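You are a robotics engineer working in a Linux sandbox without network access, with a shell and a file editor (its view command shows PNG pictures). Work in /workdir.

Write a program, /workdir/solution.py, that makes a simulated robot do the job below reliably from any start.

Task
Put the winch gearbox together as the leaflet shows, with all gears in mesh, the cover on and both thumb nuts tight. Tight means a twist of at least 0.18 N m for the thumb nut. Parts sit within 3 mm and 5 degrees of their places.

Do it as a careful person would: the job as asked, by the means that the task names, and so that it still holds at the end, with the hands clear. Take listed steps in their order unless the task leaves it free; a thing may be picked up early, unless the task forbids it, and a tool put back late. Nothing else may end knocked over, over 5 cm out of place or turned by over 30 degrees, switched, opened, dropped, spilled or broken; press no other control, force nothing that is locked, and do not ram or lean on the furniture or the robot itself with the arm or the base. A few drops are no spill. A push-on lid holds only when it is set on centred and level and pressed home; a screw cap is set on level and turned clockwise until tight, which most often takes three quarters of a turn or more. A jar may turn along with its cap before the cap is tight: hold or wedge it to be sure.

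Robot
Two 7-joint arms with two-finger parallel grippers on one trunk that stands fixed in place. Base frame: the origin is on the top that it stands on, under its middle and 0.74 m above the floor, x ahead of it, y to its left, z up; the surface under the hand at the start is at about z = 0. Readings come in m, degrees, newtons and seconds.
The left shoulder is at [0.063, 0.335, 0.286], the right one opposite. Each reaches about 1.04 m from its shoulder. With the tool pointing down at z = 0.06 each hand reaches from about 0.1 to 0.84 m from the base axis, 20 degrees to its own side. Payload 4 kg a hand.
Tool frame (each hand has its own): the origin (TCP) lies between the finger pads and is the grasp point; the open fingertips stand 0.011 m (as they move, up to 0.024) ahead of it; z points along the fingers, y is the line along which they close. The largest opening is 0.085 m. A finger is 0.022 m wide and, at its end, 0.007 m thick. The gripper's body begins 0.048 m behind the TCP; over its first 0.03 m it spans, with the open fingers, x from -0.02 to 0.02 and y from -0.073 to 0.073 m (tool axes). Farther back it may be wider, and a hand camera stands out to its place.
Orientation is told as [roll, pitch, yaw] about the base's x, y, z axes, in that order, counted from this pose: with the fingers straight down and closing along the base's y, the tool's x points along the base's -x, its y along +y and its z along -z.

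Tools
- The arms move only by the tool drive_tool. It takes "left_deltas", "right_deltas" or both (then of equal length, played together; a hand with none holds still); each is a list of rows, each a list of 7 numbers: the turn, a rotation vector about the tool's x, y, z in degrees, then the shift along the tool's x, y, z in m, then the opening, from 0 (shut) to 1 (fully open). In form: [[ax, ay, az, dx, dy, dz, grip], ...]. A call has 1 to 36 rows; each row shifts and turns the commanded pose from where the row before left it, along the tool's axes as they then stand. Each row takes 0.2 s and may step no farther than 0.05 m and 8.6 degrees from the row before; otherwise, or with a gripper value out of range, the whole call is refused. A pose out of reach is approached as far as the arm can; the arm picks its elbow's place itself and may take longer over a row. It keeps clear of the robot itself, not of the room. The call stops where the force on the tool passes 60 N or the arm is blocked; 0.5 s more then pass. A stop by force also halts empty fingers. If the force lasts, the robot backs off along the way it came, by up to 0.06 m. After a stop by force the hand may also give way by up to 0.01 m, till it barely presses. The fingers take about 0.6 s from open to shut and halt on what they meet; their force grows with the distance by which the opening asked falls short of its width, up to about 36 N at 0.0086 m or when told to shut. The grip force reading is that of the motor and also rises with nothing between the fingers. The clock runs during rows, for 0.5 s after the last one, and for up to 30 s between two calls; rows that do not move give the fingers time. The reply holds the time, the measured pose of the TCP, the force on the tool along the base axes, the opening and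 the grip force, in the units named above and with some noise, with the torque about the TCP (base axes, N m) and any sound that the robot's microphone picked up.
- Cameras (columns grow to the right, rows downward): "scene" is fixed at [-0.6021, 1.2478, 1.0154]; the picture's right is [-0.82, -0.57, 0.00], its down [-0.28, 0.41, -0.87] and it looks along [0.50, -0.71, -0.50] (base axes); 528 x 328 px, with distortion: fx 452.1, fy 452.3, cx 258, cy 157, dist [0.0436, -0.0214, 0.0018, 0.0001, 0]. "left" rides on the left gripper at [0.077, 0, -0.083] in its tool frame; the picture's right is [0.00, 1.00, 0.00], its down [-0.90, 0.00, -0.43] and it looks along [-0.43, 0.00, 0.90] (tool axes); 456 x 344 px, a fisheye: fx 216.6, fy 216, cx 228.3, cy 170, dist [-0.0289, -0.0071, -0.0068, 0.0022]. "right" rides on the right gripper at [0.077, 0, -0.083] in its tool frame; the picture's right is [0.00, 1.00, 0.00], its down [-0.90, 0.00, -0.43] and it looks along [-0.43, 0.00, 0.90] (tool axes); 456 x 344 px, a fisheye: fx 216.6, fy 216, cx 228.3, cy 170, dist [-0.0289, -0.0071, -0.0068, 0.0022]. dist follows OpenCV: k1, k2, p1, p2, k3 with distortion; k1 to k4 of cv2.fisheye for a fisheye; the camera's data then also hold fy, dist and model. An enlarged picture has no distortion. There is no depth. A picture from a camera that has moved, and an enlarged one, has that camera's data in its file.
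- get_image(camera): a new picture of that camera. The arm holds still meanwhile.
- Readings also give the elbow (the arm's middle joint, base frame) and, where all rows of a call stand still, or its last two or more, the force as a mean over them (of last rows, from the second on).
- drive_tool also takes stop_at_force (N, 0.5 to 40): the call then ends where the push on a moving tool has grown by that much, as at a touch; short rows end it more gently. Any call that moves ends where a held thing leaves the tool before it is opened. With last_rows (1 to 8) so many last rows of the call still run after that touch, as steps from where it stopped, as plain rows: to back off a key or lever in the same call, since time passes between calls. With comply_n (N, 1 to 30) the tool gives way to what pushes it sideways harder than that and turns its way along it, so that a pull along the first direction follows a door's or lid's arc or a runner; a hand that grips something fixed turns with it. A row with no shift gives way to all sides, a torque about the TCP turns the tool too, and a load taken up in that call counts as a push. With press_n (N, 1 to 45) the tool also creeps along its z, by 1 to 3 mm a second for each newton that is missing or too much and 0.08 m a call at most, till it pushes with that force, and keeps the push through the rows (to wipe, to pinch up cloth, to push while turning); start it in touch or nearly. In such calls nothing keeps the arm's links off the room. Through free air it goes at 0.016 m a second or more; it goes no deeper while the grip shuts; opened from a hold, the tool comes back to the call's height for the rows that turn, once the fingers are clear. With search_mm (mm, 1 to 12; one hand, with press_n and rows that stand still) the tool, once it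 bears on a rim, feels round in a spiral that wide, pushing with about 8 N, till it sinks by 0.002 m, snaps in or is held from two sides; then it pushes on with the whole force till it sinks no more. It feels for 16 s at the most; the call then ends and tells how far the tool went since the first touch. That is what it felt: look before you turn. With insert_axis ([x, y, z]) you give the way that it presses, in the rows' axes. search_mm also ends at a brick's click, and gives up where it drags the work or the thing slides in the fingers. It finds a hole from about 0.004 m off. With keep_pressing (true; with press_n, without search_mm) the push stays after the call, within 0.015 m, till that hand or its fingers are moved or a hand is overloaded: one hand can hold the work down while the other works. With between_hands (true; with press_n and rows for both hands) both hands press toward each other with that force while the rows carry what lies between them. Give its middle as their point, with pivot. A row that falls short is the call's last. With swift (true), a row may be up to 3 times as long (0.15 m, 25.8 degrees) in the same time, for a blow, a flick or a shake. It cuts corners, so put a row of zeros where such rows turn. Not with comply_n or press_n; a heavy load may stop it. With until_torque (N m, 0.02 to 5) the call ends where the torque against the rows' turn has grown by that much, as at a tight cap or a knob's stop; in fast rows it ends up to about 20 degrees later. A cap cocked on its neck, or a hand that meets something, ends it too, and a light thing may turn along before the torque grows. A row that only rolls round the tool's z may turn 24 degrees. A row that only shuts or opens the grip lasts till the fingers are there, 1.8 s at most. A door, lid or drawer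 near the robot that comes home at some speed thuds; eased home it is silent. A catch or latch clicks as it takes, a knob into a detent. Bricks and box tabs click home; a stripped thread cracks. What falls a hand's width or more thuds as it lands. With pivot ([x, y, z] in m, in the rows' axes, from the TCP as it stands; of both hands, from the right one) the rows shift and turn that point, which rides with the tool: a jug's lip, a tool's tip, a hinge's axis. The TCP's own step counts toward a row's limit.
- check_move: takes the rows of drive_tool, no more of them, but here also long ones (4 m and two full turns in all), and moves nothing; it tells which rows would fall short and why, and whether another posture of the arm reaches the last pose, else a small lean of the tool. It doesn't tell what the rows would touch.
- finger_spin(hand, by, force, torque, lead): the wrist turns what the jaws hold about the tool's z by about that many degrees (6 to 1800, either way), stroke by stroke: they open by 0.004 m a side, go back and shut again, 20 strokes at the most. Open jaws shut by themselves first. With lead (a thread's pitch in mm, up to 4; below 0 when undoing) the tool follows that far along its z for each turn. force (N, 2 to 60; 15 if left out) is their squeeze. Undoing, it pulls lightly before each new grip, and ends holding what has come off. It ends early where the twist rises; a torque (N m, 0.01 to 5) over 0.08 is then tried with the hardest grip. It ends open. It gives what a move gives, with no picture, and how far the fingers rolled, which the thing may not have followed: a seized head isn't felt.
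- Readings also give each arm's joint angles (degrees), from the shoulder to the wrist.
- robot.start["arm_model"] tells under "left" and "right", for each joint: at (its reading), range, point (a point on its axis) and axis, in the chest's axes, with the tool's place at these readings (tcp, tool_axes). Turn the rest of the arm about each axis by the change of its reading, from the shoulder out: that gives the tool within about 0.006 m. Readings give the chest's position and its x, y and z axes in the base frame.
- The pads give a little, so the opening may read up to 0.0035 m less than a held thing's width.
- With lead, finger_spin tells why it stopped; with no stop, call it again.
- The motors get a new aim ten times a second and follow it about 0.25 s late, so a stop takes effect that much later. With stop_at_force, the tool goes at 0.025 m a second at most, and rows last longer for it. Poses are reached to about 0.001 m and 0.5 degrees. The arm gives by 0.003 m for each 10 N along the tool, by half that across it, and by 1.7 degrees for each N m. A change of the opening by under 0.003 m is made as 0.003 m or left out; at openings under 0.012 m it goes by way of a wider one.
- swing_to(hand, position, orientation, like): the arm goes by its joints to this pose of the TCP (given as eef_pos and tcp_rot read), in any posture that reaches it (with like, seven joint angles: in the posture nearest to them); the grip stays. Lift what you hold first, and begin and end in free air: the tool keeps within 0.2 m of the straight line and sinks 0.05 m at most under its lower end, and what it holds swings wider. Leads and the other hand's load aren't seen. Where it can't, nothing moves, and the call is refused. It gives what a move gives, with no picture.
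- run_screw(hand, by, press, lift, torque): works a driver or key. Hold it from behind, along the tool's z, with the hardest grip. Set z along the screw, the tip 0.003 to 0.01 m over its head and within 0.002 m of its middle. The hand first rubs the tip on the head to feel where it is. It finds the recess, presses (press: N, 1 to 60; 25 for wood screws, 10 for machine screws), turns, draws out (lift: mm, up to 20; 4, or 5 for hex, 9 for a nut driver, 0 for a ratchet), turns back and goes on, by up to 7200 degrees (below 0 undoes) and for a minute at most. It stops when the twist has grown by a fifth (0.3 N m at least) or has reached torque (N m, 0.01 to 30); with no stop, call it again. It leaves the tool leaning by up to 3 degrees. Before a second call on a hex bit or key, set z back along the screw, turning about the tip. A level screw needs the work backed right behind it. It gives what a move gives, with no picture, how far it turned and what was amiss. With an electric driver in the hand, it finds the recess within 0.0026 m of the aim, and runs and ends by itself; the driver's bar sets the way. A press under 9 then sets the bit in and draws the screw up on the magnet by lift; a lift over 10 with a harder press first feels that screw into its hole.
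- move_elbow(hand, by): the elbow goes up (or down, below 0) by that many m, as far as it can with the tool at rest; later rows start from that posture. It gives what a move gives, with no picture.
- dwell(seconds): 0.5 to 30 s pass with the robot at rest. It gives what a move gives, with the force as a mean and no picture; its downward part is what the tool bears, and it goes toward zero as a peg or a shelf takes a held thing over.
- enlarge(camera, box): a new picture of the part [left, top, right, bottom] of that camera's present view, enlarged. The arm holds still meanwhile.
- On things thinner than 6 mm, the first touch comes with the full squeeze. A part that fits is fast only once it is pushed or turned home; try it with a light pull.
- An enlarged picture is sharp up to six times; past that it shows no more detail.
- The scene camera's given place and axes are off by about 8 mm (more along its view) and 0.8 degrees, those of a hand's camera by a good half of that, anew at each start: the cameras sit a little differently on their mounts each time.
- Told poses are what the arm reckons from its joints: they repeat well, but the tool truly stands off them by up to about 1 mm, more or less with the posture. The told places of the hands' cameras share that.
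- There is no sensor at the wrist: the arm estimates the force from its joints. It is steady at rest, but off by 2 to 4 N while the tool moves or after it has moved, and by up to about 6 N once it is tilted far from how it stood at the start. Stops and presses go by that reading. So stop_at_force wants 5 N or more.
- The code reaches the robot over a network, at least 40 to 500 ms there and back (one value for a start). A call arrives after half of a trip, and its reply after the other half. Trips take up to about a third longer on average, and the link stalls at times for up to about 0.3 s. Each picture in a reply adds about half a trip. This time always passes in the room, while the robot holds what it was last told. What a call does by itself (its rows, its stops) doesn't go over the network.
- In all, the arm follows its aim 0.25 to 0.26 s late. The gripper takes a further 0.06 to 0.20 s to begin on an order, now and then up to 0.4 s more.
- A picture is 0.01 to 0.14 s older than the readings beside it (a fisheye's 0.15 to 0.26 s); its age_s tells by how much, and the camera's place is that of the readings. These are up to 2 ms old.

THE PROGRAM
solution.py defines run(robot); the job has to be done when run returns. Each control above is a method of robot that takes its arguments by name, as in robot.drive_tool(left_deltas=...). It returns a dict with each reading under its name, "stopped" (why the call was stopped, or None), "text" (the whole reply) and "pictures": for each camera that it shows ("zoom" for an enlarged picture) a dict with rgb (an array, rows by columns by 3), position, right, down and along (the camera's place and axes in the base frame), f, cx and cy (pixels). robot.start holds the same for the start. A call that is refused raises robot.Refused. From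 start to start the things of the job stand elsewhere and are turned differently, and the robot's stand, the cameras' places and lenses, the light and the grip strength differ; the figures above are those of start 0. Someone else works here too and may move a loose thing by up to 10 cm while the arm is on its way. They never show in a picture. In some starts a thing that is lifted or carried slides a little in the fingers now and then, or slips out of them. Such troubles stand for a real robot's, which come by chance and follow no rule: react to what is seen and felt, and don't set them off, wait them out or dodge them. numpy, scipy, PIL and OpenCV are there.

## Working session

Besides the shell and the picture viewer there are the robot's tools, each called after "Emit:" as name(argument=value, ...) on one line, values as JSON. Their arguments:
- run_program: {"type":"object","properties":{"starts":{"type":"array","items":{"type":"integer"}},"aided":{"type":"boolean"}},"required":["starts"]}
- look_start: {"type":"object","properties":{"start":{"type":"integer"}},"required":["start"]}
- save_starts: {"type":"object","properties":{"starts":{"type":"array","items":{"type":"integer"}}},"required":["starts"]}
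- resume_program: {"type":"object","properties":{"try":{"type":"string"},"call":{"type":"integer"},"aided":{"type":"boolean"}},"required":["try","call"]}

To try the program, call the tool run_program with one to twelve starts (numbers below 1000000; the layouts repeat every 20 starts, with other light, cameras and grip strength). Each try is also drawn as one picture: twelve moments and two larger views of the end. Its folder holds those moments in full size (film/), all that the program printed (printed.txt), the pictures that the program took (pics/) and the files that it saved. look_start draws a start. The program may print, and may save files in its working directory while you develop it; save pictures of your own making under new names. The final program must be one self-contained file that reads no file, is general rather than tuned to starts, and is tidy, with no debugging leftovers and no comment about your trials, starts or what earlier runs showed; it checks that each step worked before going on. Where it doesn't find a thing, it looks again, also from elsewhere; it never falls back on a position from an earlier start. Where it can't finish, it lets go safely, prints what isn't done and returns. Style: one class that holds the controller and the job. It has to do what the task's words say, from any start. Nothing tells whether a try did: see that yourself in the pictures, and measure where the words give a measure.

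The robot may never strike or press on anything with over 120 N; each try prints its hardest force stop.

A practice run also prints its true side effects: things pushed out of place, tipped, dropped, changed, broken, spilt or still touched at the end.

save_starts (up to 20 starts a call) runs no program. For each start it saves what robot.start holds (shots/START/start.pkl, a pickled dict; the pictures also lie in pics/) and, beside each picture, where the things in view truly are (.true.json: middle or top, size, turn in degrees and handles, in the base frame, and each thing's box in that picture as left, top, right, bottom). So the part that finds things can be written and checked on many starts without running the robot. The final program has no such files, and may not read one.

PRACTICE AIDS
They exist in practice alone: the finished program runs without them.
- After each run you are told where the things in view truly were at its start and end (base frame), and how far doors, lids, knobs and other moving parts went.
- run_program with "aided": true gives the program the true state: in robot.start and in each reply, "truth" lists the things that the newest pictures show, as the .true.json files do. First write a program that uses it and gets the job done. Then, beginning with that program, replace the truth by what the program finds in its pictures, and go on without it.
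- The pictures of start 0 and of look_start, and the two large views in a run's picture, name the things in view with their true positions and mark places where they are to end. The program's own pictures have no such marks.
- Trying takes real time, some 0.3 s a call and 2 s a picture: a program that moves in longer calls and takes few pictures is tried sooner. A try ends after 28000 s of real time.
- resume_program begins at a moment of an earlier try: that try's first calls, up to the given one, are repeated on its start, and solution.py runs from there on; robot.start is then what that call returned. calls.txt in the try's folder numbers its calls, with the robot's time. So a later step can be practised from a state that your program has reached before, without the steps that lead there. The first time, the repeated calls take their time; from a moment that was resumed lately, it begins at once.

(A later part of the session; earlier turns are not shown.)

```bash
cd /workdir; sed -n 440,880p src/main.py
```

```text
            guesses = self.turned(seat.kind, self.case @ pose(seat.place))
            at, score = self.best(seat.kind, guesses, views, (2 * MM, 8 * MM), [2 * MM] * 3 + [2 * DEG] * 2 + [5 * DEG])
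            at = np.linalg.inv(self.case) @ at
            off = at[:3, 3] - seat.place
            askew = seat.kind == 'cover' and abs(wrap(heading(at) - np.pi / 2, np.pi)) > 3 * DEG
            placed = np.linalg.norm(off[:2]) < 2.5 * MM and off[2] < 3 * MM and tilt(at) < 5 * DEG and not askew
            if placed and score > 0.55 - 0.05 * len(views):
                return at
        return None

    def set_down(self):
        """Stand the held part on a free patch of the board, as upright as the arm can."""
        hand, taken = self.hold.hand, []
        for _ in range(4):
            gap = self.hold.grip[1] + 0.012
            plan = self.choose(hand, self.standings(gap, taken))
            if not plan:
                break
            arrived = self.travel(hand, pose(0.035 * UP) @ plan.tool)
            if not self.in_hand():
                self.survey()
                return
            if arrived:
                at = self.tool(hand) @ self.hold.at
                goal = pose((BOARD + plan.drop - self.lowest(self.hold.kind, at)) * UP) @ self.tool(hand)
                self.move(hand, goal, stride=2 * MM, stop_at_force=8)
                at = self.tool(hand) @ self.hold.at
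                if self.tool(hand)[2, 3] - goal[2, 3] < (5 + 10 * len(taken)) * MM:
                    self.loose.append(loose_part(self.hold.kind, at, 1.0, sure=True))
                    self.let_go(hand, gap)
                    return
                taken.append(at[:3, 3])
                self.rise(hand)
        raise RuntimeError('there is no free place to set a part down')

    def tighten(self, seat):
        """Spin a thumb nut down its stud, until it is tight on the cover."""
        place = carry(self.case, seat.place)
        hand = min(SIDE, key=lambda hand: abs(np.linalg.norm(place[:2] - self.shoulder[hand][:2]) - 0.43))
        _, width, low, _ = self.shapes['nut'].grips[0]
        gap, tight = width + 9 * MM, False
        self.use(hand)
        for _ in range(6):
            at = self.inspect(hand, seat)
            if at is None:
                self.survey()
                continue
            play = np.clip(at[2, 3] - seat.place[2] + 6 * MM, 0, 6 * MM)
            if tight and play < 2.5 * MM:
                return
            place = carry(self.case, at[:3, 3]) + (low + 2.5 * MM + TIP) * UP
            start = pointing_down(place, self.bearing(hand, pose(place)) + 120 * DEG)
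            self.grip[hand] = gap / OPENING
            self.travel(hand, pose(0.02 * UP) @ start)
            self.move(hand, start, stride=2.5 * MM, stop_at_force=8)
            if self.tool(hand)[2, 3] - place[2] < 3 * MM:
                for _ in range(round(1.5 * play / LEAD)):
                    start = self.stroke(hand, start, gap, width - 3 * MM)
                tight = self.twist_home(hand) and self.press_round(hand, start)
            self.let_go(hand, gap)
        raise RuntimeError(f'the {seat.name} did not come tight')

    def stroke(self, hand, start, wide, shut):
        """Give the nut two thirds of a turn in a light grip, and turn back; where the next stroke starts."""
        self.fingers(hand, shut)
        self.drive(hand, [[0, 0, 24, 0, 0, LEAD / 15]] * 10, until_torque=0.5)
        turned = (heading(start @ FLIP) - heading(self.tool(hand) @ FLIP) + 0.5) % (2 * np.pi) - 0.5
        self.grip[hand] = wide / OPENING
        self.drive(hand, [[0] * 6] + [[0, 0, -turned / DEG / 11, 0, 0, 0]] * 11)
        start = pose(-LEAD * turned / (2 * np.pi) * UP) @ start
        if np.linalg.norm((self.tool(hand) - start)[:3, 3]) > 0.7 * MM:
            self.move(hand, start)
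        return start

    def twist_home(self, hand):
        """Turn the nut on in the hardest grip; whether it has twice withstood the twist that is asked."""
        withstood = 0
        for _ in range(9):
            self.now = self.robot.finger_spin(hand=hand, by=90, force=60, lead=LEAD / MM, torque=0.2)
            withstood += 'rose to the torque' in (self.now['stopped'] or '')
            if withstood == 2:
                return True
        return False

    def press_round(self, hand, start):
        """Turn the nut with the shut fingertips pressed on its top, which bites better than a weak grip."""
        self.move(hand, pose(0.013 * UP) @ start)
        self.fingers(hand, 0)
        turned = self.drive(hand, [[0] * 6] * 8 + [[0, 0, 6, 0, 0, 0]] * 12, press_n=40)
        pressed = self.now[hand + '_wrist_force'][2] > 30
        self.drive(hand, [[0, 0, 0, 0, 0, -5 * MM]] * 5)
        return turned and pressed

    def clear_hands(self):
        try:
            if self.hold:
                self.set_down()
        except (RuntimeError, self.robot.Refused):
            self.move(self.hold.hand, pose(-0.3 * UP) @ self.tool(self.hold.hand), stride=4 * MM, stop_at_force=6)
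            self.let_go(self.hold.hand, self.hold.grip[1] + 0.012)
        for hand in SIDE:
            self.park(hand)

    # ---------------------------------------------------------------- finding things

    def overviews(self):
        """Both halves of the bench from above, each time from a slightly different place."""
        spread = 0.26 + 0.05 * np.sin(2.0 * self.surveys)
        self.surveys += 1
        for hand in SIDE:
            self.park(hand)
        return [self.overview(hand, SIDE[hand] * spread) for hand in SIDE]

    def overview(self, hand, y):
        self.travel(hand, pointing_down((0.31, y, 0.45), 0))
        tiles = [self.picture(hand, (x, y + aside, 0), 0.145)
                 for aside in (-0.1, 0.1, -0.3, 0.3) for x in (0.17, 0.42)]
        self.park(hand)
        return self.mosaic(hand, tiles, y)

    def survey(self, sought=None):
        views = self.overviews()
        self.find_case(views)
        self.take_stock(views, sought)

    def find_case(self, views):
        if self.case is None:
            guesses = self.turned('case', np.eye(4))
        else:
            guesses = [spin(heading(self.case) + angle * DEG) for angle in range(-60, 61, 4)]
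        found = [self.best('case', [pose((*spot[:2], BOARD)) @ guess for guess in guesses], [view], 0.02, LEVEL)
                 for view in views for spot in self.circles(view, 0.068, 0.045)]
        at, score = max(found, key=lambda one: one[1])
        if score > 0.35:
            self.case = at
        return score > 0.35

    def check_case(self, hand, seat, span):
        """Measure the case past the part that is on its way to a seat; whether it is still about there."""
        views = [self.look(hand, carry(self.case, 0.03 * UP), 0.12)]
        if self.hold and seat.kind == 'nut':
            views.append(self.look(hand, carry(self.case, seat.place), 0.022))
        part = self.tool(hand) @ self.hold.at if self.hold else self.case @ pose(seat.place, np.pi / 2 * UP)
        for view in views:
            view.blockers.append((part, self.shapes[seat.kind].solids))
        at, score = self.best('case', [self.case @ spin(a * DEG) for a in (-3, 0, 3)], views, span, LEVEL)
        if score > 0.42:
            self.case = at
        return score > 0.42

    def calibrate(self, hand):
        """Fit the camera's seat on its mount to views of the case from several sides."""
        self.use(hand)
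        middle, views = carry(self.case, 0.03 * UP), []
        for swing, z, out in ((-70, 0.22, 0), (0, 0.17, -0.03), (70, 0.22, 0), (60, 0.28, 0.11)):
            self.look_over(hand, middle, SIDE[hand] * swing * DEG, z, out)
            views.append(self.look(hand, middle, 0.125))
        guesses = [self.case @ spin(angle * DEG) for angle in (-3, 0, 3, 177, 180, 183)]
        slack = [5 * MM] * 3 + [DEG, DEG, 3 * DEG]
        alone = [self.best('case', guesses, [view], (0.025, 0.015), slack)[0] for view in views]
        at = pose((*alone[1][:2, 3], BOARD), heading(alone[1]) * UP)
        alone = [one @ spin(np.pi * (one[:3, 0] @ at[:3, 0] < 0)) for one in alone]
        matches = [self.match('case', one, view, MM) for one, view in zip(alone, views)]
        slack = [0.02, 0.02, 0, 0, 0, 2 * DEG, 5 * MM, 5 * MM, 8 * MM] + [0.6 * DEG] * 3
        for reach in (0.02, 0.005, 0.002):
            at = self.adjust(at, views, matches, reach, slack, np.zeros(12))
        at = self.fit('case', at, views, slack)
        if min(self.score('case', at, [view]) for view in views) < 0.5:
            self.mount[hand] = np.eye(4)
            return False
        self.case = at
        return True

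    def find_board(self, views):
        guesses = [pose(-BOARD * UP) @ self.case @ spin(angle * DEG) for angle in range(-8, 9)]
        self.board, score = self.best('board', guesses, views, 0.15, LEVEL)
        return score > 0.3

    def take_stock(self, views, sought=None):
        """Map the bench and list the loose parts; what is short or sought may have fallen over, or on the work."""
        wanted = [seat.kind for seat in self.seats if seat.at is None]
        self.loose = []
        for seat in self.seats:
            if seat.at is None and seat.kind not in SMALL:
                self.list_large(seat, views)
        large = [('case', self.case)] + [(part.kind, part.at) for part in self.loose]
        self.bare = np.any([self.bare_floor(view) for view in views], 0)
        for kind, at in large:
            self.claim(kind, at)
        apart, on_top, found = [], [], []
        for view in views:
            for spot in self.tangles(view) + self.circles(view, 0.0137, 0.025):
                alone = sample(np.float32(self.bare), self.cells(spot + polar(0.033, around(24)))[None]).mean()
                if min(self.distance(kind, local(at, [spot]))[0] for kind, at in large) < 0.012:
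                    on_top.append((view, spot, 0.045, 0.33))
                elif alone > (0.35 if sought else 0.55):
                    floor = BOARD * (self.distance('board', local(self.board, [spot - UP]))[0] < 0)
                    apart.append((view, spot, floor, alone))
        for spots, tilts in ((apart, (0, 28)), (apart, (72, 116, 180)), (on_top, (0, 28, 72, 116, 180))):
            clear = [part.kind for part in self.distinct(found) if part.score > 0.33]
            kinds = [kind for kind in SMALL if kind == sought or clear.count(kind) < wanted.count(kind)]
            found += self.small_parts(spots, kinds, tilts)
        self.loose += self.distinct(found)

    def list_large(self, seat, views):
        """Add the ring gear or the cover to the loose parts, from the bench or else from on the case."""
        found = [self.recognise(seat.kind, [view], spot, (0,), (0.012, 0.012))
                 for view in views for spot in self.circles(view, 0.0617, 0.025)]
        if max(score for _, score in found) < 0.65:
            middle = carry(self.case, seat.place + self.shapes[seat.kind].middle)
            found += [self.recognise(seat.kind, views, middle + rise * UP, (0, 12, 24), 0.05)
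                      for rise in np.arange(4) * 0.012]
        at, score = max(found, key=lambda one: one[1])
        if score > 0.3:
            self.loose.append(loose_part(seat.kind, at, score))

    def small_parts(self, spots, kinds, tilts):
        """The parts that the spots may be; only the planets are of brass."""
        found = []
        for view, spot, floor, trust in spots:
            rings = spot + polar(np.arange(1, 31, 2)[:, None] * MM, around(36))
            colours = sample(view.image, self.project(view, rings)[0])
            dark = colours[:8].mean(2).min() < np.median(colours[-2:]) - 0.6
            brass = (colours[3:8, :, 0] - colours[3:8, :, 2]).mean() > 0.2
            for kind in kinds:
                if dark and (kind == 'planet') == brass:
                    point = self.on_plane(view, self.project(view, spot)[0], floor + self.shapes[kind].middle[2])
                    at, score = self.recognise(kind, [view], point, tilts, 0.012, MM)
                    found.append(loose_part(kind, at, score * (0.8 if brass else trust), atop=floor > BOARD))
        return found

    def distinct(self, found):
        """The likeliest of the parts that were found at each place, without those in their seats."""
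        parts = []
        for part in sorted(found, key=lambda part: -part.score):
            known = [self.case @ seat.at for seat in self.seats if seat.at is not None and seat.kind in SMALL]
            known += [other.at for other in parts]
            if part.score > 0.15 and all(np.linalg.norm((part.at - at)[:2, 3]) > 0.02 for at in known):
                parts.append(part)
        return parts

    def bare_floor(self, view):
        """Which cells of the bench show the colour of the mat or, on the board, that of the board."""
        pixels, _ = self.project(view, self.grid)
        colour = cv2.blur(sample(view.image, pixels), (2, 2))
        seen = colour.min(2) > 2.9
        shade = colour.mean(2)
        tint = colour - shade[..., None]
        out = self.distance('board', local(self.board, self.grid.reshape(-1, 3) - UP)).reshape(seen.shape)
        bare = np.zeros_like(seen)
        for swatch, where in (((out > 0.02) & (out < 0.1), out > -0.012), (out < -0.01, out < 0.015)):
            if (swatch & seen).any():
                off = np.linalg.norm(tint - np.median(tint[swatch & seen], 0), axis=2)
                bare |= where & seen & (off < 0.1) & (np.abs(shade - np.median(shade[swatch & seen])) < 0.8)
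        return bare

    def claim(self, kind, at):
        """Strike a known thing from the map, and work out how far each cell lies from the rest."""
        points = local(at, (self.grid + (at[2, 3] + 0.01) * UP).reshape(-1, 3))
        self.bare |= self.distance(kind, points).reshape(self.bare.shape) < (0.02 if kind == 'case' else 0.011)
        clutter = cv2.morphologyEx(np.uint8(~self.bare), cv2.MORPH_OPEN, disc(2))
        outside, inside = (cv2.distanceTransform(mask, cv2.DIST_L2, 3) for mask in (1 - clutter, clutter))
        self.room = (outside - inside) * 3 * MM

    def circles(self, view, radius, z):
        """Where a view from above shows circles of about that radius."""
        field = cv2.GaussianBlur(cv2.pyrDown(view.field), (0, 0), 1.2)
        size = radius * view.f / (self.camera(view)[2, 3] - z) / 2
        kernel = np.zeros((2 * round(size) + 3,) * 2 + (2,), np.float32)
        rim = polar(1, around(200))[:, :2]
        kernel[tuple(np.round(size * rim[:, ::-1] + len(kernel) // 2).astype(int).T)] = doubled(rim)
        strength = sum(cv2.filter2D(field[..., k], -1, kernel[..., k], borderType=cv2.BORDER_CONSTANT) for k in (0, 1))
        return self.peaks(view, strength, 3, 25, 0.4 * strength.max(), z)

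    def tangles(self, view):
        """Where a view from above shows a small knot of edges in all directions."""
        field = cv2.pyrDown(view.field)
        spread = cv2.GaussianBlur(np.linalg.norm(field, axis=2), (0, 0), 6.5)
        strength = spread - np.linalg.norm(cv2.GaussianBlur(field, (0, 0), 6.5), axis=2)
        strength[strength < cv2.dilate(strength, disc(6))] = 0
        return self.peaks(view, strength, 60, 15, np.median(spread) + 0.15, 0.02)

    def peaks(self, view, strength, count, spacing, least, z):
        spots = []
        for _ in range(count):
            _, value, _, pixel = cv2.minMaxLoc(strength)
            if value > least:
                cv2.circle(strength, pixel, spacing, -1, -1)
                spots.append(self.on_plane(view, 2 * np.array(pixel), z))
        return spots

    def examine(self, hand, part):
        """Look at a loose part from two sides, to learn what it is and how it lies."""
        middle, views = carry(part.at, self.shapes[part.kind].middle), []
        for side in (-1, 1):
            self.look_over(hand, middle, side * 50 * DEG, 0.23, 0.02)
            views.append(self.look(hand, middle, self.shapes[part.kind].radius + 0.03))
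        kind, at, score = part.kind, part.at, 0.0
        trials = [(kind, (0, 7, 14, 21)), (kind, TILTS[2:4])]
        if kind in SMALL:
            trials = [(kind, TILTS[:3]), *product(SMALL, (TILTS[:7], TILTS[7:]))]
        for k, (other, tilts) in enumerate(trials):
            if k == 1 and score > 0.72:
                break
            fits = [self.recognise(other, views, middle, tilts, (0.018, 0.018))]
            if other in SMALL and fits[0][1] > 0.25:
                fits += self.both_faces(other, fits[0][0], views)
            for found, better in fits:
                if better > score and self.plausible(other, found):
                    kind, at, score = other, found, better
        if score < (0.55 if kind == 'nut' else 0.45):
            self.forget(part)
            return False
        if tilt(at) < 5 * DEG:
            z = min((0, BOARD), key=lambda z: abs(z - at[2, 3]))
            if abs(z - at[2, 3]) < 3 * MM:
                at = self.fit(kind, pose((*at[:2, 3], z), heading(at) * UP), views, LEVEL)
        part.kind, part.at, part.score, part.sure = kind, at, score, True
        self.claim(kind, at)
        return True

    def plausible(self, kind, at):
        """Whether a loose part can lie like that: on the bench or on the work, and not in a taken seat."""
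        inside = -self.distance('board', local(self.board, [at[:3, 3] - UP]))[0]
        floor = BOARD * (inside > self.shapes[kind].radius)
        middle = self.shapes[kind].middle
        taken = any(np.linalg.norm(carry(self.case, seat.place + middle) - carry(at, middle)) < 0.015
                    for seat in self.seats if seat.at is not None and seat.kind in SMALL)
        return floor - 3.5 * MM < self.lowest(kind, at) < (0.11 if inside > 0 else BOARD + 5 * MM) and not taken

    def forget(self, part):
        self.loose = [other for other in self.loose if other is not part]

    def holding(self):
        """Whether the fingers are still kept apart by the part."""
        if self.hold and not -5 * MM < self.now[self.hold.hand + '_finger_gap'] - self.hold.grip[1] < 3 * MM:
            self.hold = None
        return bool(self.hold)

    def in_hand(self):
        """Measure how the part sits in the fingers; whether it is still there."""
        if not self.holding():
            return False
        hold, shape = self.hold, self.shapes[self.hold.kind]
        tool = self.tool(hold.hand)
        at = tool @ hold.at
        views = [self.look(hold.hand, carry(at, shape.middle), shape.radius + 0.01)]
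        views += [self.look(hold.hand, carry(at, (x, y, top)), 0.022) for x, y, *_, top in shape.solids if x]
        pads = tool @ pose((TIP - 5 * MM) * UP)
        slack = [4 * MM, MM, 2 * MM, 2 * DEG, 5 * DEG, 5 * DEG]

        def swung(about, angles):
            return [pads @ pose(turn=np.multiply(about, angle * DEG)) @ np.linalg.inv(pads) @ at for angle in angles]

        sags = swung((1, 0, 0), (-8, -4, 0, 4, 8) if hold.kind == 'ring' else [0])
        found, score = self.best(hold.kind, sags, views, 3 * MM, slack, pads)
        if score < 0.45:
            guesses = [guess for one in swung((0, 1, 0), range(-40, 41, 10)) for guess in self.turned(hold.kind, one)]
            other, better = self.best(hold.kind, guesses, views, (0.01, 0.008), slack, pads)
            found, score = (other, better) if better > score + 0.1 else (found, score)
        if not self.holding():
            return False
        if score > 0.35:
            hold.at = np.linalg.inv(tool) @ found
        return True

    def held_square(self):
        """Whether the part is held by its proper grip, along the fingers."""
        proper = self.hold.grip[1] == self.shapes[self.hold.kind].grips[0][1]
        return proper and tilt(FLIP @ self.hold.at) < 15 * DEG

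    # ---------------------------------------------------------------- pictures

    @staticmethod
    def told(picture):
        u, _, vt = np.linalg.svd(np.stack([picture['right'], picture['down'], picture['along']], 1))
        return pose(picture['position'], u @ vt)

    def picture(self, hand, middle, radius):
        """An enlarged picture of a round patch."""
        lens, camera = self.lens[hand], self.tool(hand) @ self.fixing[hand] @ self.mount[hand]
        rays = unit(local(camera, middle + polar(radius, around(16))))
        angle = np.arccos(rays[:, 2:])
        bent = angle * np.polyval([*lens['dist'][::-1], 1], np.minimum(angle, 1.3) ** 2)
        pixels = unit(rays[:, :2]) * bent * [lens['f'], lens['fy']] + [lens['cx'], lens['cy']]
        size = np.array(lens['rgb'].shape[1::-1])
        low = np.clip(pixels.min(0), 0, size - 24)
        high = np.clip(pixels.max(0), low + 24, size)
        self.now = {**self.now, **self.robot.enlarge(camera=hand, box=[int(edge) for edge in (*low, *high)])}
        return self.now['pictures']['zoom']

    def look(self, hand, middle, radius):
        picture = self.picture(hand, middle, radius)
        view = self.view(hand, self.told(picture), np.log(picture['rgb'].astype(np.float32) + 20),
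                         picture['f'], (picture['cx'], picture['cy']))
        half = self.now[hand + '_finger_gap'] / 2
        fingers = [(x, side * (half + out), 0, radius, -0.08, z) for side in (-1, 1) for x in (-0.007, 0, 0.007)
                   for out, radius, z in ((0.004, 0.0055, TIP), (0.012, 0.009, -0.005), (0.022, 0.013, -0.025))]
        view.blockers.append((self.tool(hand), np.array(fingers)))
        return view

    def look_over(self, hand, point, swing, z, out=0.0):
        """Bring the camera over a point, on the side that lies so far round from straight out."""
        azimuth = self.bearing(hand, pose(point)) + swing
        place = np.array([*point[:2], z]) + polar(out, azimuth)
        place[0] = max(place[0], 0.2)
        tools = [pointing_down(place + rise * UP, azimuth) for rise in np.arange(0, 0.2, 0.02)]
        clear = [tool for tool in tools if self.clear_aloft(hand, tool)]
        self.travel(hand, (clear or tools[-1:])[0])

    def mosaic(self, hand, tiles, y, size=0.7 * MM):
        """Join enlarged pictures taken from one place into a view straight down."""
        told = self.told(tiles[0])
        down = pointing_down(told[:3, 3], -np.pi / 2)
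        f, centre = told[2, 3] / size, np.array([y + 0.43 - told[1, 3], 0.58 - told[0, 3]]) / size
        extent = (round(0.86 / size), round(0.55 / size))
        total = np.zeros((*extent[::-1], 4), np.float32)
        for tile in tiles:
            lens = np.array([[tile['f'], 0, tile['cx']], [0, tile['f'], tile['cy']], [0, 0, 1]])
            warp = (np.array([[f, 0, centre[0]], [0, f, centre[1]], [0, 0, 1]])
                    @ down[:3, :3].T @ self.told(tile)[:3, :3] @ np.linalg.inv(lens))
            fades = [np.minimum(np.arange(n), np.arange(n)[::-1]).clip(0, 40) / 40 for n in tile['rgb'].shape[:2]]
            weight = np.outer(*fades)[..., None].astype(np.float32) ** 2
            image = np.log(tile['rgb'].astype(np.float32) + 20)
            patch = cv2.warpPerspective(np.dstack([image * weight, weight]), warp, extent)
            shared = (patch[::4, ::4, 3] > 0.1) & (total[::4, ::4, 3] > 0.1)
            if shared.any():
                old, new = total[::4, ::4][shared], patch[::4, ::4][shared]
                patch[..., :3] += np.median(old[:, :3] / old[:, 3:] - new[:, :3] / new[:, 3:], 0) * patch[..., 3:]
            total += patch
        view = self.view(hand, told, total[..., :3] / (total[..., 3:] + 1e-9), f, centre)
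        view.swivel = np.linalg.inv(told) @ down
        rim = cv2.dilate(np.uint8(total[..., 3] < 1e-4), disc(5)) > 0
        view.field[rim] = view.tensor[rim] = 0
        return view

    @staticmethod
    def view(hand, told, image, f, centre):
        """A picture, in logarithms of its colours, with the strength and direction of its edges."""
        xx = yy = xy = 0
        for channel in cv2.split(image):
```

```bash
cd /workdir; sed -n 880,1340p src/main.py
```

```text
        for channel in cv2.split(image):
            soft = cv2.GaussianBlur(channel, (0, 0), 0.8)
            gx, gy = cv2.Sobel(soft, cv2.CV_32F, 1, 0), cv2.Sobel(soft, cv2.CV_32F, 0, 1)
            xx, yy, xy = xx + gx * gx, yy + gy * gy, xy + gx * gy
        grain = max(8 * float(np.median((xx + yy)[::3, ::3])), 0.02)
        return Record(hand=hand, told=told, swivel=np.eye(4), f=f, centre=np.array(centre, float), image=image,
                      grain=grain, tensor=cv2.merge([xx, 2 * xy, yy]), blockers=[], coarse={},
                      field=cv2.merge([xx - yy, 2 * xy]) / (xx + yy + grain)[..., None])

    def camera(self, view):
        return view.told @ self.mount[view.hand] @ view.swivel

    def project(self, view, points):
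        seen = local(self.camera(view), points)
        return view.centre + view.f * seen[..., :2] / seen[..., 2:], seen[..., 2]

    @staticmethod
    def rays(view, pixels):
        """The lines of sight of pixels, in the axes of the camera on its mount."""
        flat = (pixels - view.centre) / view.f
        return np.concatenate([flat, np.ones_like(flat[..., :1])], -1) @ view.swivel[:3, :3].T

    def on_plane(self, view, pixel, z):
        camera = view.told @ self.mount[view.hand]
        ray = camera[:3, :3] @ self.rays(view, pixel)
        return camera[:3, 3] + ray * (z - camera[2, 3]) / ray[2]

    # ---------------------------------------------------------------- fitting shapes to pictures

    @staticmethod
    def hidden(points, eye, solids, inset=0.4 * MM):
        """Which points have one of the tubes between them and the eye."""
        x, y, inner, outer, bottom, top = solids.T[:, :, None]
        dx, dy, dz = (eye - points).T
        a, b = ((z - points[:, 2]) / (dz + 1e-9) for z in (bottom + inset, top - inset))
        first, last = np.maximum(np.minimum(a, b), 0), np.minimum(np.maximum(a, b), 1)
        ox, oy = points[:, 0] - x, points[:, 1] - y
        nearest = np.clip(-(ox * dx + oy * dy) / (dx * dx + dy * dy + 1e-12), first, last)
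        least, one, two = ((ox + t * dx) ** 2 + (oy + t * dy) ** 2 for t in (nearest, first, last))
        through = (np.maximum(one, two) < (inner + inset) ** 2) & (inner > 0)
        return ((first < last) & (least < (outer - inset) ** 2) & ~through).any(0)

    def edges(self, kind, at, view, blocked=True):
        """A shape's edges as a view would show them: points, pixels, normals and depths."""
        shape, eye = self.shapes[kind], self.camera(view)[:3, 3]
        seen_from = local(at, eye)
        points, tangents = [shape.points], [shape.tangents]
        for x, y, _, radius, bottom, top in shape.walls:
            dx, dy = seen_from[0] - x, seen_from[1] - y
            if np.hypot(dx, dy) > radius + 0.15 * abs(seen_from[2]):
                angles = np.arctan2(dy, dx) + np.array([[-1], [1]]) * np.arccos(radius / np.hypot(dx, dy))
                outline = polar(radius, angles, np.arange(bottom + shape.step / 2, top, shape.step)).reshape(-1, 3)
                points.append(outline + [x, y, 0])
                tangents.append(np.broadcast_to(UP, outline.shape))
        points, tangents = np.vstack(points), np.vstack(tangents)
        keep = ~self.hidden(points, seen_from, shape.solids)
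        points, placed = points[keep], carry(at, points[keep])
        pixels, depth = self.project(view, placed)
        along = self.project(view, carry(at, points + tangents[keep] * MM))[0] - pixels
        keep = ((depth > 0.02) & (pixels > 3).all(1) & (pixels < np.array(view.field.shape[1::-1]) - 4).all(1)
                & (np.linalg.norm(along, axis=1) * depth / view.f > 0.3 * MM))
        for frame, solids in view.blockers if blocked else ():
            keep &= ~self.hidden(local(frame, placed), local(frame, eye), solids)
        return points[keep], pixels[keep], unit(along[keep])[:, ::-1] * [1, -1], depth[keep]

    def score(self, kind, at, views):
        """How well the pictures' edges run along those of a shape, from 0 to 1."""
        total, count = 0.0, 0.1 * len(self.shapes[kind].points) * len(views)
        seen = 0
        for view in views:
            _, pixels, normals, _ = self.edges(kind, at, view)
            if len(pixels):
                total += (sample(view.field, pixels[None])[0] * doubled(normals)).sum()
                seen += len(pixels)
        return float(total / max(seen, count))

    def match(self, kind, at, view, reach):
        """For points on a shape's edges, the planes of sight through the nearest edges in a view."""
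        points, pixels, normals, depth = self.edges(kind, at, view)
        if len(points) == 0:
            return points, points, depth, depth
        size = np.median(depth) / view.f
        span = max(reach / size, 1.5)
        steps = np.arange(-int(span) - 2, int(span) + 3)
        xx, xy, yy = sample(view.tensor, pixels[:, None] + normals[:, None] * steps[:, None]).transpose(2, 0, 1)
        nx, ny = normals.T[:, :, None]
        across = np.maximum(xx * nx * nx + xy * nx * ny + yy * ny * ny, 0)
        slope = np.sqrt(across)
        clean = np.maximum(2 * across - xx - yy, 0) / (xx + yy + view.grain)
        before, here, after = slope[:, :-2], slope[:, 1:-1], slope[:, 2:]
        weight = clean[:, 1:-1] * (here >= before) * (here > after)
        pick = np.arange(len(points)), (weight * np.sqrt(here) * np.exp(-(steps[1:-1] / span) ** 2)).argmax(1)
        between = 0.5 * (before - after)[pick] / ((before - 2 * here + after)[pick] - 1e-9)
        found = pixels + normals * (steps[1:-1][pick[1]] + between.clip(-0.5, 0.5))[:, None]
        planes = unit(np.cross(self.rays(view, found), self.rays(view, found + normals[:, ::-1] * [1, -1])))
        return points, planes, weight[pick], np.full(len(points), max(size, 0.2 * MM))

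    def adjust(self, at, views, matches, reach, slack, moved, pivot=None):
        """One robust step of a pose toward its matches; a slack of twelve moves the mount too."""
        slack = np.pad(slack, (0, 12 - len(slack)))
        pivot = pose(at[:3, 3]) if pivot is None else pivot
        rows, errors = [], []
        for view, (points, planes, _, _) in zip(views, matches):
            camera = view.told @ self.mount[view.hand]
            seen, about = local(camera, carry(at, points)), local(pivot, carry(at, points))
            normals = planes @ camera[:3, :3].T @ pivot[:3, :3]
            rows.append(np.hstack([normals, np.cross(about, normals), -planes, np.cross(planes, seen)]))
            errors.append((planes * seen).sum(1))
        rows, errors = np.vstack(rows) * slack, np.concatenate(errors)
        weights, sizes = (np.concatenate([match[k] for match in matches]) for k in (2, 3))
        step = np.zeros(12)
        for _ in range(4):
            misfit = (errors + rows @ step) / np.maximum(0.4 * reach, 0.6 * sizes)
            weighted = rows.T * (0.3 * weights / (1 + misfit ** 2) / sizes ** 2)
            step = -np.linalg.solve(weighted @ rows + np.eye(12), weighted @ errors + moved)
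        moved += step
        step *= slack
        self.mount[views[0].hand] = self.mount[views[0].hand] @ pose(step[6:9], step[9:])
        return pivot @ pose(step[:3], step[3:6]) @ np.linalg.inv(pivot) @ at

    def fit(self, kind, at, views, slack, pivot=None):
        moved = np.zeros(12)
        for reach in np.geomspace(1.6 * self.shapes[kind].step, 0.5 * MM, 6):
            matches = [self.match(kind, at, view, reach) for view in views]
            at = self.adjust(at, views, matches, reach, slack, moved, pivot)
        return at

    def search(self, kind, guesses, views, span, keep):
        """The best of some guesses near one place, each slid about by a span (level, upright)."""
        step, middle = self.shapes[kind].step, carry(guesses[0], self.shapes[kind].middle)
        wide, high = (np.arange(-count, count + 1) * step for count in np.round(np.append(span, 0)[:2] / step / [1, 2]))
        shifts = np.stack(np.meshgrid(wide, wide, 2 * high, indexing='ij'), -1).reshape(len(wide), -1, 3)
        totals, counts = np.zeros((len(guesses), *shifts.shape[:2])), np.ones(len(guesses))
        for view in views:
            centre, depth = self.project(view, middle)
            zoom = min(round(max(depth, 0.05) / view.f / step, 2), 1.0)
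            if zoom not in view.coarse:
                small = cv2.resize(view.field, None, fx=zoom, fy=zoom, interpolation=cv2.INTER_AREA)
                view.coarse[zoom] = cv2.GaussianBlur(small, (0, 0), 0.6)
            slides = (self.project(view, middle + shifts)[0] - centre) * zoom
            half = min(int(np.abs(slides).max()) + 1, 50)
            padded = np.pad(view.coarse[zoom], ((half, half + 1), (half, half + 1), (0, 0)))
            windows = np.lib.stride_tricks.sliding_window_view(padded, (2 * half + 1, 2 * half + 1, 2))[:, :, 0]
            for k, at in enumerate(guesses):
                _, pixels, normals, _ = self.edges(kind, at, view, blocked=len(guesses) < 10)
                x, y = ((pixels + 0.5) * zoom).astype(int).T
                agreement = (windows[y, x].reshape(len(x), (2 * half + 1) ** 2, 2) @ doubled(normals)[:, :, None]).sum(0)
                totals[k] += sample(agreement.reshape(2 * half + 1, -1), slides + half)
                counts[k] += len(x)
        totals = totals.reshape(len(guesses), -1)
        order = np.argsort(-totals.max(1) / np.sqrt(counts))[:keep]
        return [pose(shifts.reshape(-1, 3)[totals[k].argmax()]) @ guesses[k] for k in order]

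    def best(self, kind, guesses, views, span, slack, pivot=None):
        """The pose that fits best, starting from some guesses, with its score."""
        fits = [self.fit(kind, at, views, slack, pivot) for at in self.search(kind, guesses, views, span, 4)]
        return max(((at, self.score(kind, at, views)) for at in fits), key=lambda one: one[1])

    def turned(self, kind, at):
        """A pose in all turns about its axis that look different."""
        shape = self.shapes[kind]
        return [at @ spin(angle / max(shape.teeth, 1)) for angle in around(shape.phases)]

    def recognise(self, kind, views, point, tilts, span, depth=4 * MM):
        """The best pose of a part whose middle is near a point, with its score."""
        shape = self.shapes[kind]
        guesses = [pose(point, polar(angle * DEG, toward)) @ pose(-shape.middle) for angle in tilts
                   for toward in around(max(1, round(24 * np.sin(angle * DEG))))]
        if shape.teeth:
            guesses = self.search(kind, guesses, views, span, 8 if kind in SMALL else 4)
            guesses, span = [guess for at in guesses for guess in self.turned(kind, at)], 2 * shape.step
        return self.best(kind, guesses, views, span, [4 * MM, 4 * MM, depth] + [10 * DEG] * 3)

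    def both_faces(self, kind, at, views):
        """The best poses near a rough one, with either face of the part's rim up."""
        *_, low, high = self.shapes[kind].grips[-1]
        rim = pose((low + high) / 2 * UP)
        leans = [np.eye(4)] + [pose(turn=turn) for turn in polar(9 * DEG, around(6))]
        faces = ([guess for one in leans for guess in self.turned(kind, at @ rim @ one @ face @ np.linalg.inv(rim))]
                 for face in (np.eye(4), FLIP))
        return [self.best(kind, guesses, views, 2.5 * MM, [4 * MM] * 3 + [10 * DEG] * 3) for guesses in faces]

    # ---------------------------------------------------------------- planning

    def distance(self, kind, points):
        """About how far points, in a shape's own frame, lie outside it."""
        shape = self.shapes[kind]
        gaps = (np.abs(points * [1, 1, 0]) + points * UP - shape.slab).max(1) if shape.slab is not None else np.inf
        for x, y, inner, outer, bottom, top in shape.solids:
            radius = np.hypot(points[:, 0] - x, points[:, 1] - y)
            bore = inner - radius if inner > 0.01 else -1
            gaps = np.minimum(gaps, np.maximum(np.maximum(radius - outer, bore),
                                               np.maximum(points[:, 2] - top, bottom - points[:, 2])))
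        return gaps

    def lowest(self, kind, at):
        return carry(at, self.shapes[kind].points)[:, 2].min()

    def cells(self, points):
        return (points[:, 1::-1] - self.grid[0, 0, 1::-1]) / (3 * MM)

    def clutter_gap(self, points):
        """How far points keep from the other things on the bench, taken as the taller the broader."""
        room = sample(self.room, self.cells(points).clip(0, np.array(self.room.shape[::-1]) - 1)[None])[0]
        height = np.clip(0.065 + 3 * (-room - 0.03), 0.065, 0.28)
        return np.maximum(room, points[:, 2] - height).min()

    @staticmethod
    def hull(gap):
        """Points on the outside of the gripper and its camera, in the tool's frame."""
        pads = [(x, side * (gap / 2 + out), z) for x in np.linspace(-0.011, 0.011, 5) for side in (-1, 1)
                for z, thick in ((TIP, 0.007), (0.016, 0.0075), (0.008, 0.0085), (-0.004, 0.013), (-0.015, 0.02))
                for out in (0, thick)]
        links = product((-0.014, 0, 0.014), (-gap / 2 - 0.03, gap / 2 + 0.03), [-0.03])
        body = product((-0.02, 0.02), np.linspace(-0.073, 0.073, 11), (-0.048, -0.078))
        camera = product(np.linspace(0.045, 0.105, 6), np.linspace(-0.025, 0.025, 5), (-0.068, -0.11))
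        wrist = product((-0.085, 0.085), (-0.045, 0.045), (-0.15, -0.2))
        return np.array([*pads, *links, *body, *camera, *wrist])

    def arm(self, hand, tools):
        """The way from the shoulder to the wrist."""
        return tools[..., :3, 3] - WRIST * tools[..., :3, 2] - self.shoulder[hand]

    def bearing(self, hand, tools):
        x, y, _ = self.arm(hand, tools).T
        return np.arctan2(y, x)

    def wind(self, hand, tools):
        """How far the wrist is turned from having its camera point away from the shoulder."""
        return wrap(heading(tools @ FLIP) - self.bearing(hand, tools))

    def strain(self, hand, tools):
        """How awkward poses are for an arm; infinite where they are plainly out of reach."""
        arm, wind, leaning = self.arm(hand, tools), np.abs(self.wind(hand, tools)), tilt(tools @ FLIP)
        reach, mast, other = (np.linalg.norm(way, axis=-1) for way in (
            arm, (arm + self.shoulder[hand])[..., :2], self.arm(OTHER[hand], tools)[..., :2]))
        squeeze = np.minimum(mast - 0.15, other - 0.2)
        cost = ((wind / (110 * DEG)) ** 2 + (leaning / (35 * DEG)) ** 2 + np.maximum(0.28 - reach, 0) / 0.03
                + np.maximum(reach - 0.5, 0) / 0.2 + np.maximum(0.04 - squeeze, 0) / 0.04)
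        within = (reach > 0.255) & (reach < 0.71) & (squeeze > 0) & (wind < 165 * DEG) & (leaning < 59 * DEG)
        return np.where(within, cost, np.inf)

    def costs(self, hand, options):
        tools = np.reshape([option.tool for option in options], (-1, 4, 4))
        return self.strain(hand, tools) + [option.cost for option in options]

    def crowding(self, tool, gap, part):
        """A cost for how near the gripper comes to things; the part to be taken may be close."""
        points = carry(tool, self.hull(gap))
        things = [('case', self.case), ('board', self.board)]
        things += [(other.kind, other.at) for other in self.loose
                   if other is not part and other.score > 0.33 and np.linalg.norm((other.at - tool)[:3, 3]) < 0.25]
        gaps = np.array([self.distance(kind, local(at, points)).min() for kind, at in things])
        own = self.distance(part.kind, local(part.at, points)).min() if part else 1
        firm = np.append(gaps, [points[:, 2].min(), own])
        loose = np.append(gaps, max(self.clutter_gap(points), -0.01))
        return 20 * np.maximum(1.5 - firm / MM, 0).sum() + 3 * (np.maximum(1 - loose / 0.008, 0) ** 2).sum()

    def choose(self, hand, options, part=None):
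        """The cheapest option that keeps clear of things and that the arm can reach."""
        queue = [(cost, k, False) for k, cost in enumerate(self.costs(hand, options))]
        heapq.heapify(queue)
        refused = []
        while queue and queue[0][0] < 60 and len(refused) < 20:
            cost, k, weighed = heapq.heappop(queue)
            tool = options[k].tool
            if not weighed:
                heapq.heappush(queue, (cost + self.crowding(tool, options[k].gap, part), k, True))
            elif not any(np.abs(tool - other).max() < 0.1 for other in refused):
                if self.reachable(hand, tool):
                    return options[k]
                refused.append(tool)
        return None

    def grasps(self, part):
        """Ways to take a part; one that is not along its axis costs setting it down again."""
        shape, options, azimuths = self.shapes[part.kind], [], around(36)
        turns = part.at @ np.array([spin(azimuth) for azimuth in azimuths])
        ears = 3 * np.cos(azimuths) ** 2 * (part.kind == 'cover')
        for grip, angle in product(shape.grips, np.arange(-14, 15) * 10 * DEG):
            offset, width, low, high = grip
            turn = pose((0, offset, (low + high) / 2), (0, angle, 0)) @ FLIP
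            possible = tilt(turns @ turn @ FLIP) < 51 * DEG
            square = width == shape.grips[0][1] and abs(angle) < 11 * DEG
            cost = abs(angle) / (10 * DEG) if square else 4 + 2 * (angle / (60 * DEG)) ** 2 + (angle > 35 * DEG)
            contact = np.outer(np.linspace(-0.5, 0.5, 9) * (high - low), turn[2, :3])
            shifts = product(np.array([0] if square else [0, -4, 4, -8, 8]) * MM,
                             (high - low) / 2 - np.array([2.5, 4, 0.5]) * MM)
            for k, (aside, depth) in enumerate(shifts if possible.any() else ()):
                x, _, z = (contact - [aside, 0, depth]).T
                slight = max(0.65 - ((np.abs(x) < 9.5 * MM) & (z < -0.5 * MM)).mean(), 0)
                tools = turns[possible] @ turn @ pose((aside, 0, depth - TIP))
                options += [Record(cost=cost + 0.1 * k + 4 * slight + extra, grip=grip, gap=width + 0.015, tool=tool)
                            for tool, extra in zip(tools, ears[possible])]
        return options

    def effort(self, hand, part, seat):
        """Roughly how hard it is for this arm to take a part and bring it to its seat."""
        over = pointing_down(carry(self.case, seat.place) + 0.04 * UP, 0)
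        take = self.costs(hand, self.grasps(part)).min(initial=20)
        return take + min(self.strain(hand, over), 3) - 2 * SIDE[hand] * part.at[1, 3]

    def standings(self, gap, taken):
        """Ways to set the held part down on the board, clear of the other things."""
        hand, kind = self.hold.hand, self.hold.kind
        spots = carry(self.board, [(x, y, BOARD + 0.01) for x in np.arange(-0.12, 0.121, 0.02)
                                   for y in np.arange(-0.36, 0.361, 0.02)])
        radius = self.shapes[kind].radius
        free = np.minimum(-self.distance('board', local(self.board, spots - UP)) + 0.01,
                          sample(self.room, self.cells(spots)[None])[0])
        for thing, at in [('case', self.case)] + [(part.kind, part.at) for part in self.loose]:
            free = np.minimum(free, self.distance(thing, local(at, spots)))
        for spot in taken:
            free = np.minimum(free, np.linalg.norm(spots - spot, axis=1) - 0.05)
        reach = np.linalg.norm(spots[:, :2] - self.shoulder[hand][:2], axis=1)
        costs = (np.maximum(radius + 0.04 - free, 0) / 0.01 + np.maximum(np.abs(reach - 0.42) - 0.12, 0) / 0.02
                 + np.linalg.norm(spots[:, :2] - self.tool(hand)[:2, 3], axis=1) / 0.2)
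        options, hull = [], self.hull(gap)
        for k, azimuth, limit in product([k for k in np.argsort(costs)[:16] if free[k] > radius + 0.005],
                                         around(12), np.array([58, 51, 44, 37, 33, 29]) * DEG):
            tool = spin(azimuth) @ np.linalg.inv(self.hold.at)
            rest = max(tilt(tool @ FLIP) - limit, 0)
            tool = pose(turn=-unit(lean(tool @ FLIP)) * rest) @ tool
            at = tool @ self.hold.at
            bottom = self.lowest(kind, at)
            drop = max(bottom + 2 * MM - carry(tool, hull)[:, 2].min(), 0)
            middle = carry(at, self.shapes[kind].middle)
            place = [*(spots[k] - middle)[:2], BOARD + drop - bottom]
            cost = costs[k] + rest / (8 * DEG) + max(rest - 90 * DEG, 0) / (3 * DEG) + drop / (2 * MM)
            options.append(Record(cost=cost, gap=gap, drop=drop, tool=pose(place) @ tool))
        return options

    # ---------------------------------------------------------------- moving

    def tool(self, hand):
        roll, pitch, yaw = np.radians(self.now[hand + '_tcp_rot'])
        return (pose(self.now[hand + '_eef_pos'], yaw * UP) @ pose(turn=(0, pitch, 0))
                @ pose(turn=(roll, 0, 0)) @ spin(np.pi) @ FLIP)

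    def drive(self, hand, rows, **guard):
        """Play rows with the present opening; whether they ran to their end."""
        for first in range(0, len(rows), 36):
            deltas = [[*map(float, row), float(self.grip[hand])] for row in rows[first:first + 36]]
            self.now = self.robot.drive_tool(**{hand + '_deltas': deltas}, **guard)
            if self.now['stopped']:
                return False
        return True

    def between(self, hand, start, goal, stride, turn):
        """Poses on a straight way, with the wrist turning the way that does not wind it up."""
        swing = (self.wind(hand, goal) - self.wind(hand, start)
                 + wrap(self.bearing(hand, goal) - self.bearing(hand, start)))
        shift, leaning = goal[:3, 3] - start[:3, 3], lean(goal @ FLIP) - lean(start @ FLIP)
        count = int(max(np.linalg.norm(shift) / stride, (abs(swing) + np.linalg.norm(leaning)) / turn)) + 1
        return [pointing_down(start[:3, 3] + t * shift, heading(start @ FLIP) + t * swing, lean(start @ FLIP) + t * leaning)
                for t in np.arange(1, count + 1) / count]

    def rows(self, hand, stations, stride, turn=8 * DEG, rest=1):
        rows, last = [], self.tool(hand)
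        for station in stations:
            for tool in self.between(hand, last, station, stride, turn):
                step, last = np.linalg.inv(last) @ tool, tool
                rows.append([*cv2.Rodrigues(step[:3, :3])[0].ravel() / DEG, *step[:3, 3]])
            rows += [[0] * 6] * rest
        return rows

    def move(self, hand, *stations, stride=0.035, **guard):
        return self.drive(hand, self.rows(hand, stations, stride) + [[0] * 6], **guard)

    def clear_aloft(self, hand, tool):
        return (np.linalg.norm(self.arm(hand, tool)) > 0.255
                and self.clutter_gap(carry(tool, self.hull(self.grip[hand] * OPENING))) > 0.02)

    def route(self, hand, goal):
        """Stations up, across and down to a goal, no higher than the things and the arm call for."""
        for height in np.arange(CARRY, 0.36, 0.04):
            up, over = (pose(max(height - tool[2, 3], 0) * UP) @ tool for tool in (self.tool(hand), goal))
            if all(self.clear_aloft(hand, tool) for tool in self.between(hand, up, over, 0.04, 25 * DEG)[:-1]):
                break
        return [station for station, end in ((up, self.tool(hand)), (over, goal)) if station[2, 3] > end[2, 3]] + [goal]

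    def reachable(self, hand, goal):
        rows = self.rows(hand, self.route(hand, goal @ pose(-0.045 * UP)) + [goal], 0.08, 30 * DEG, 0)
        reply = self.robot.check_move(**{hand + '_deltas': [[*map(float, row), 1.0] for row in rows[:36]]})
        return not any('fall short' in key for key in reply)

    def travel(self, hand, goal):
        """Go to a pose in free air; whether the tool got there."""
        for _ in range(2):
            if not self.move(hand, *self.route(hand, goal)) and self.hold:
                return False
            if np.abs(self.tool(hand) - goal)[:3].max(0) @ [0.05, 0.05, 0.05, 1] < 0.006:
                return True
        return False

    def rise(self, hand, back=0.0):
        """Go up to the carrying height, first drawing the fingers back by so much."""
        clear = self.tool(hand) @ pose(-back * UP)
        self.move(hand, clear, pose(max(CARRY - clear[2, 3], 0) * UP) @ clear, stride=0.012)

    def fingers(self, hand, gap):
        self.grip[hand] = min(gap / OPENING, 1.0)
        self.drive(hand, [[0] * 6])

    def let_go(self, hand, gap):
        self.fingers(hand, gap)
        self.hold = None
        self.rise(hand, 0.022)

    def unwind(self, hand):
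        """Lift the tool a little and turn the wrist's last joint to the middle of its range."""
        model = self.robot.start['arm_model'][hand]
        turn = -self.now[hand + '_joint angles'][6] * np.sign(np.dot(model['axis'][6], model['tool_axes'][2]))
        self.drive(hand, [[0, 0, 0, 0, 0, -0.025]] * 2 + [[0, 0, turn / 10, 0, 0, 0]] * 10 + [[0] * 6])

    def park(self, hand):
        """Bring an arm to its side of the bench, and there into its plain posture."""
        rest = pointing_down((0.33, SIDE[hand] * 0.53, 0.33), 0)
        if np.linalg.norm(self.tool(hand)[:3, 3] - rest[:3, 3]) > 0.02:
            self.travel(hand, rest)
        if np.abs(np.subtract(self.now[hand + '_joint angles'], POSTURE)).max() > 35:
            with suppress(self.robot.Refused):
                self.now = self.robot.swing_to(hand=hand, position=rest[:3, 3].tolist(),
                                               orientation=[0, 0, 180], like=POSTURE)

    def use(self, hand):
        """Clear the bench for one arm, and untwist that arm if it has wound itself up."""
        self.park(OTHER[hand])
        if not self.hold and abs(self.now[hand + '_joint angles'][2]) > 80:
            self.park(hand)


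def run(robot):
    GearboxFitter(robot).work()
```

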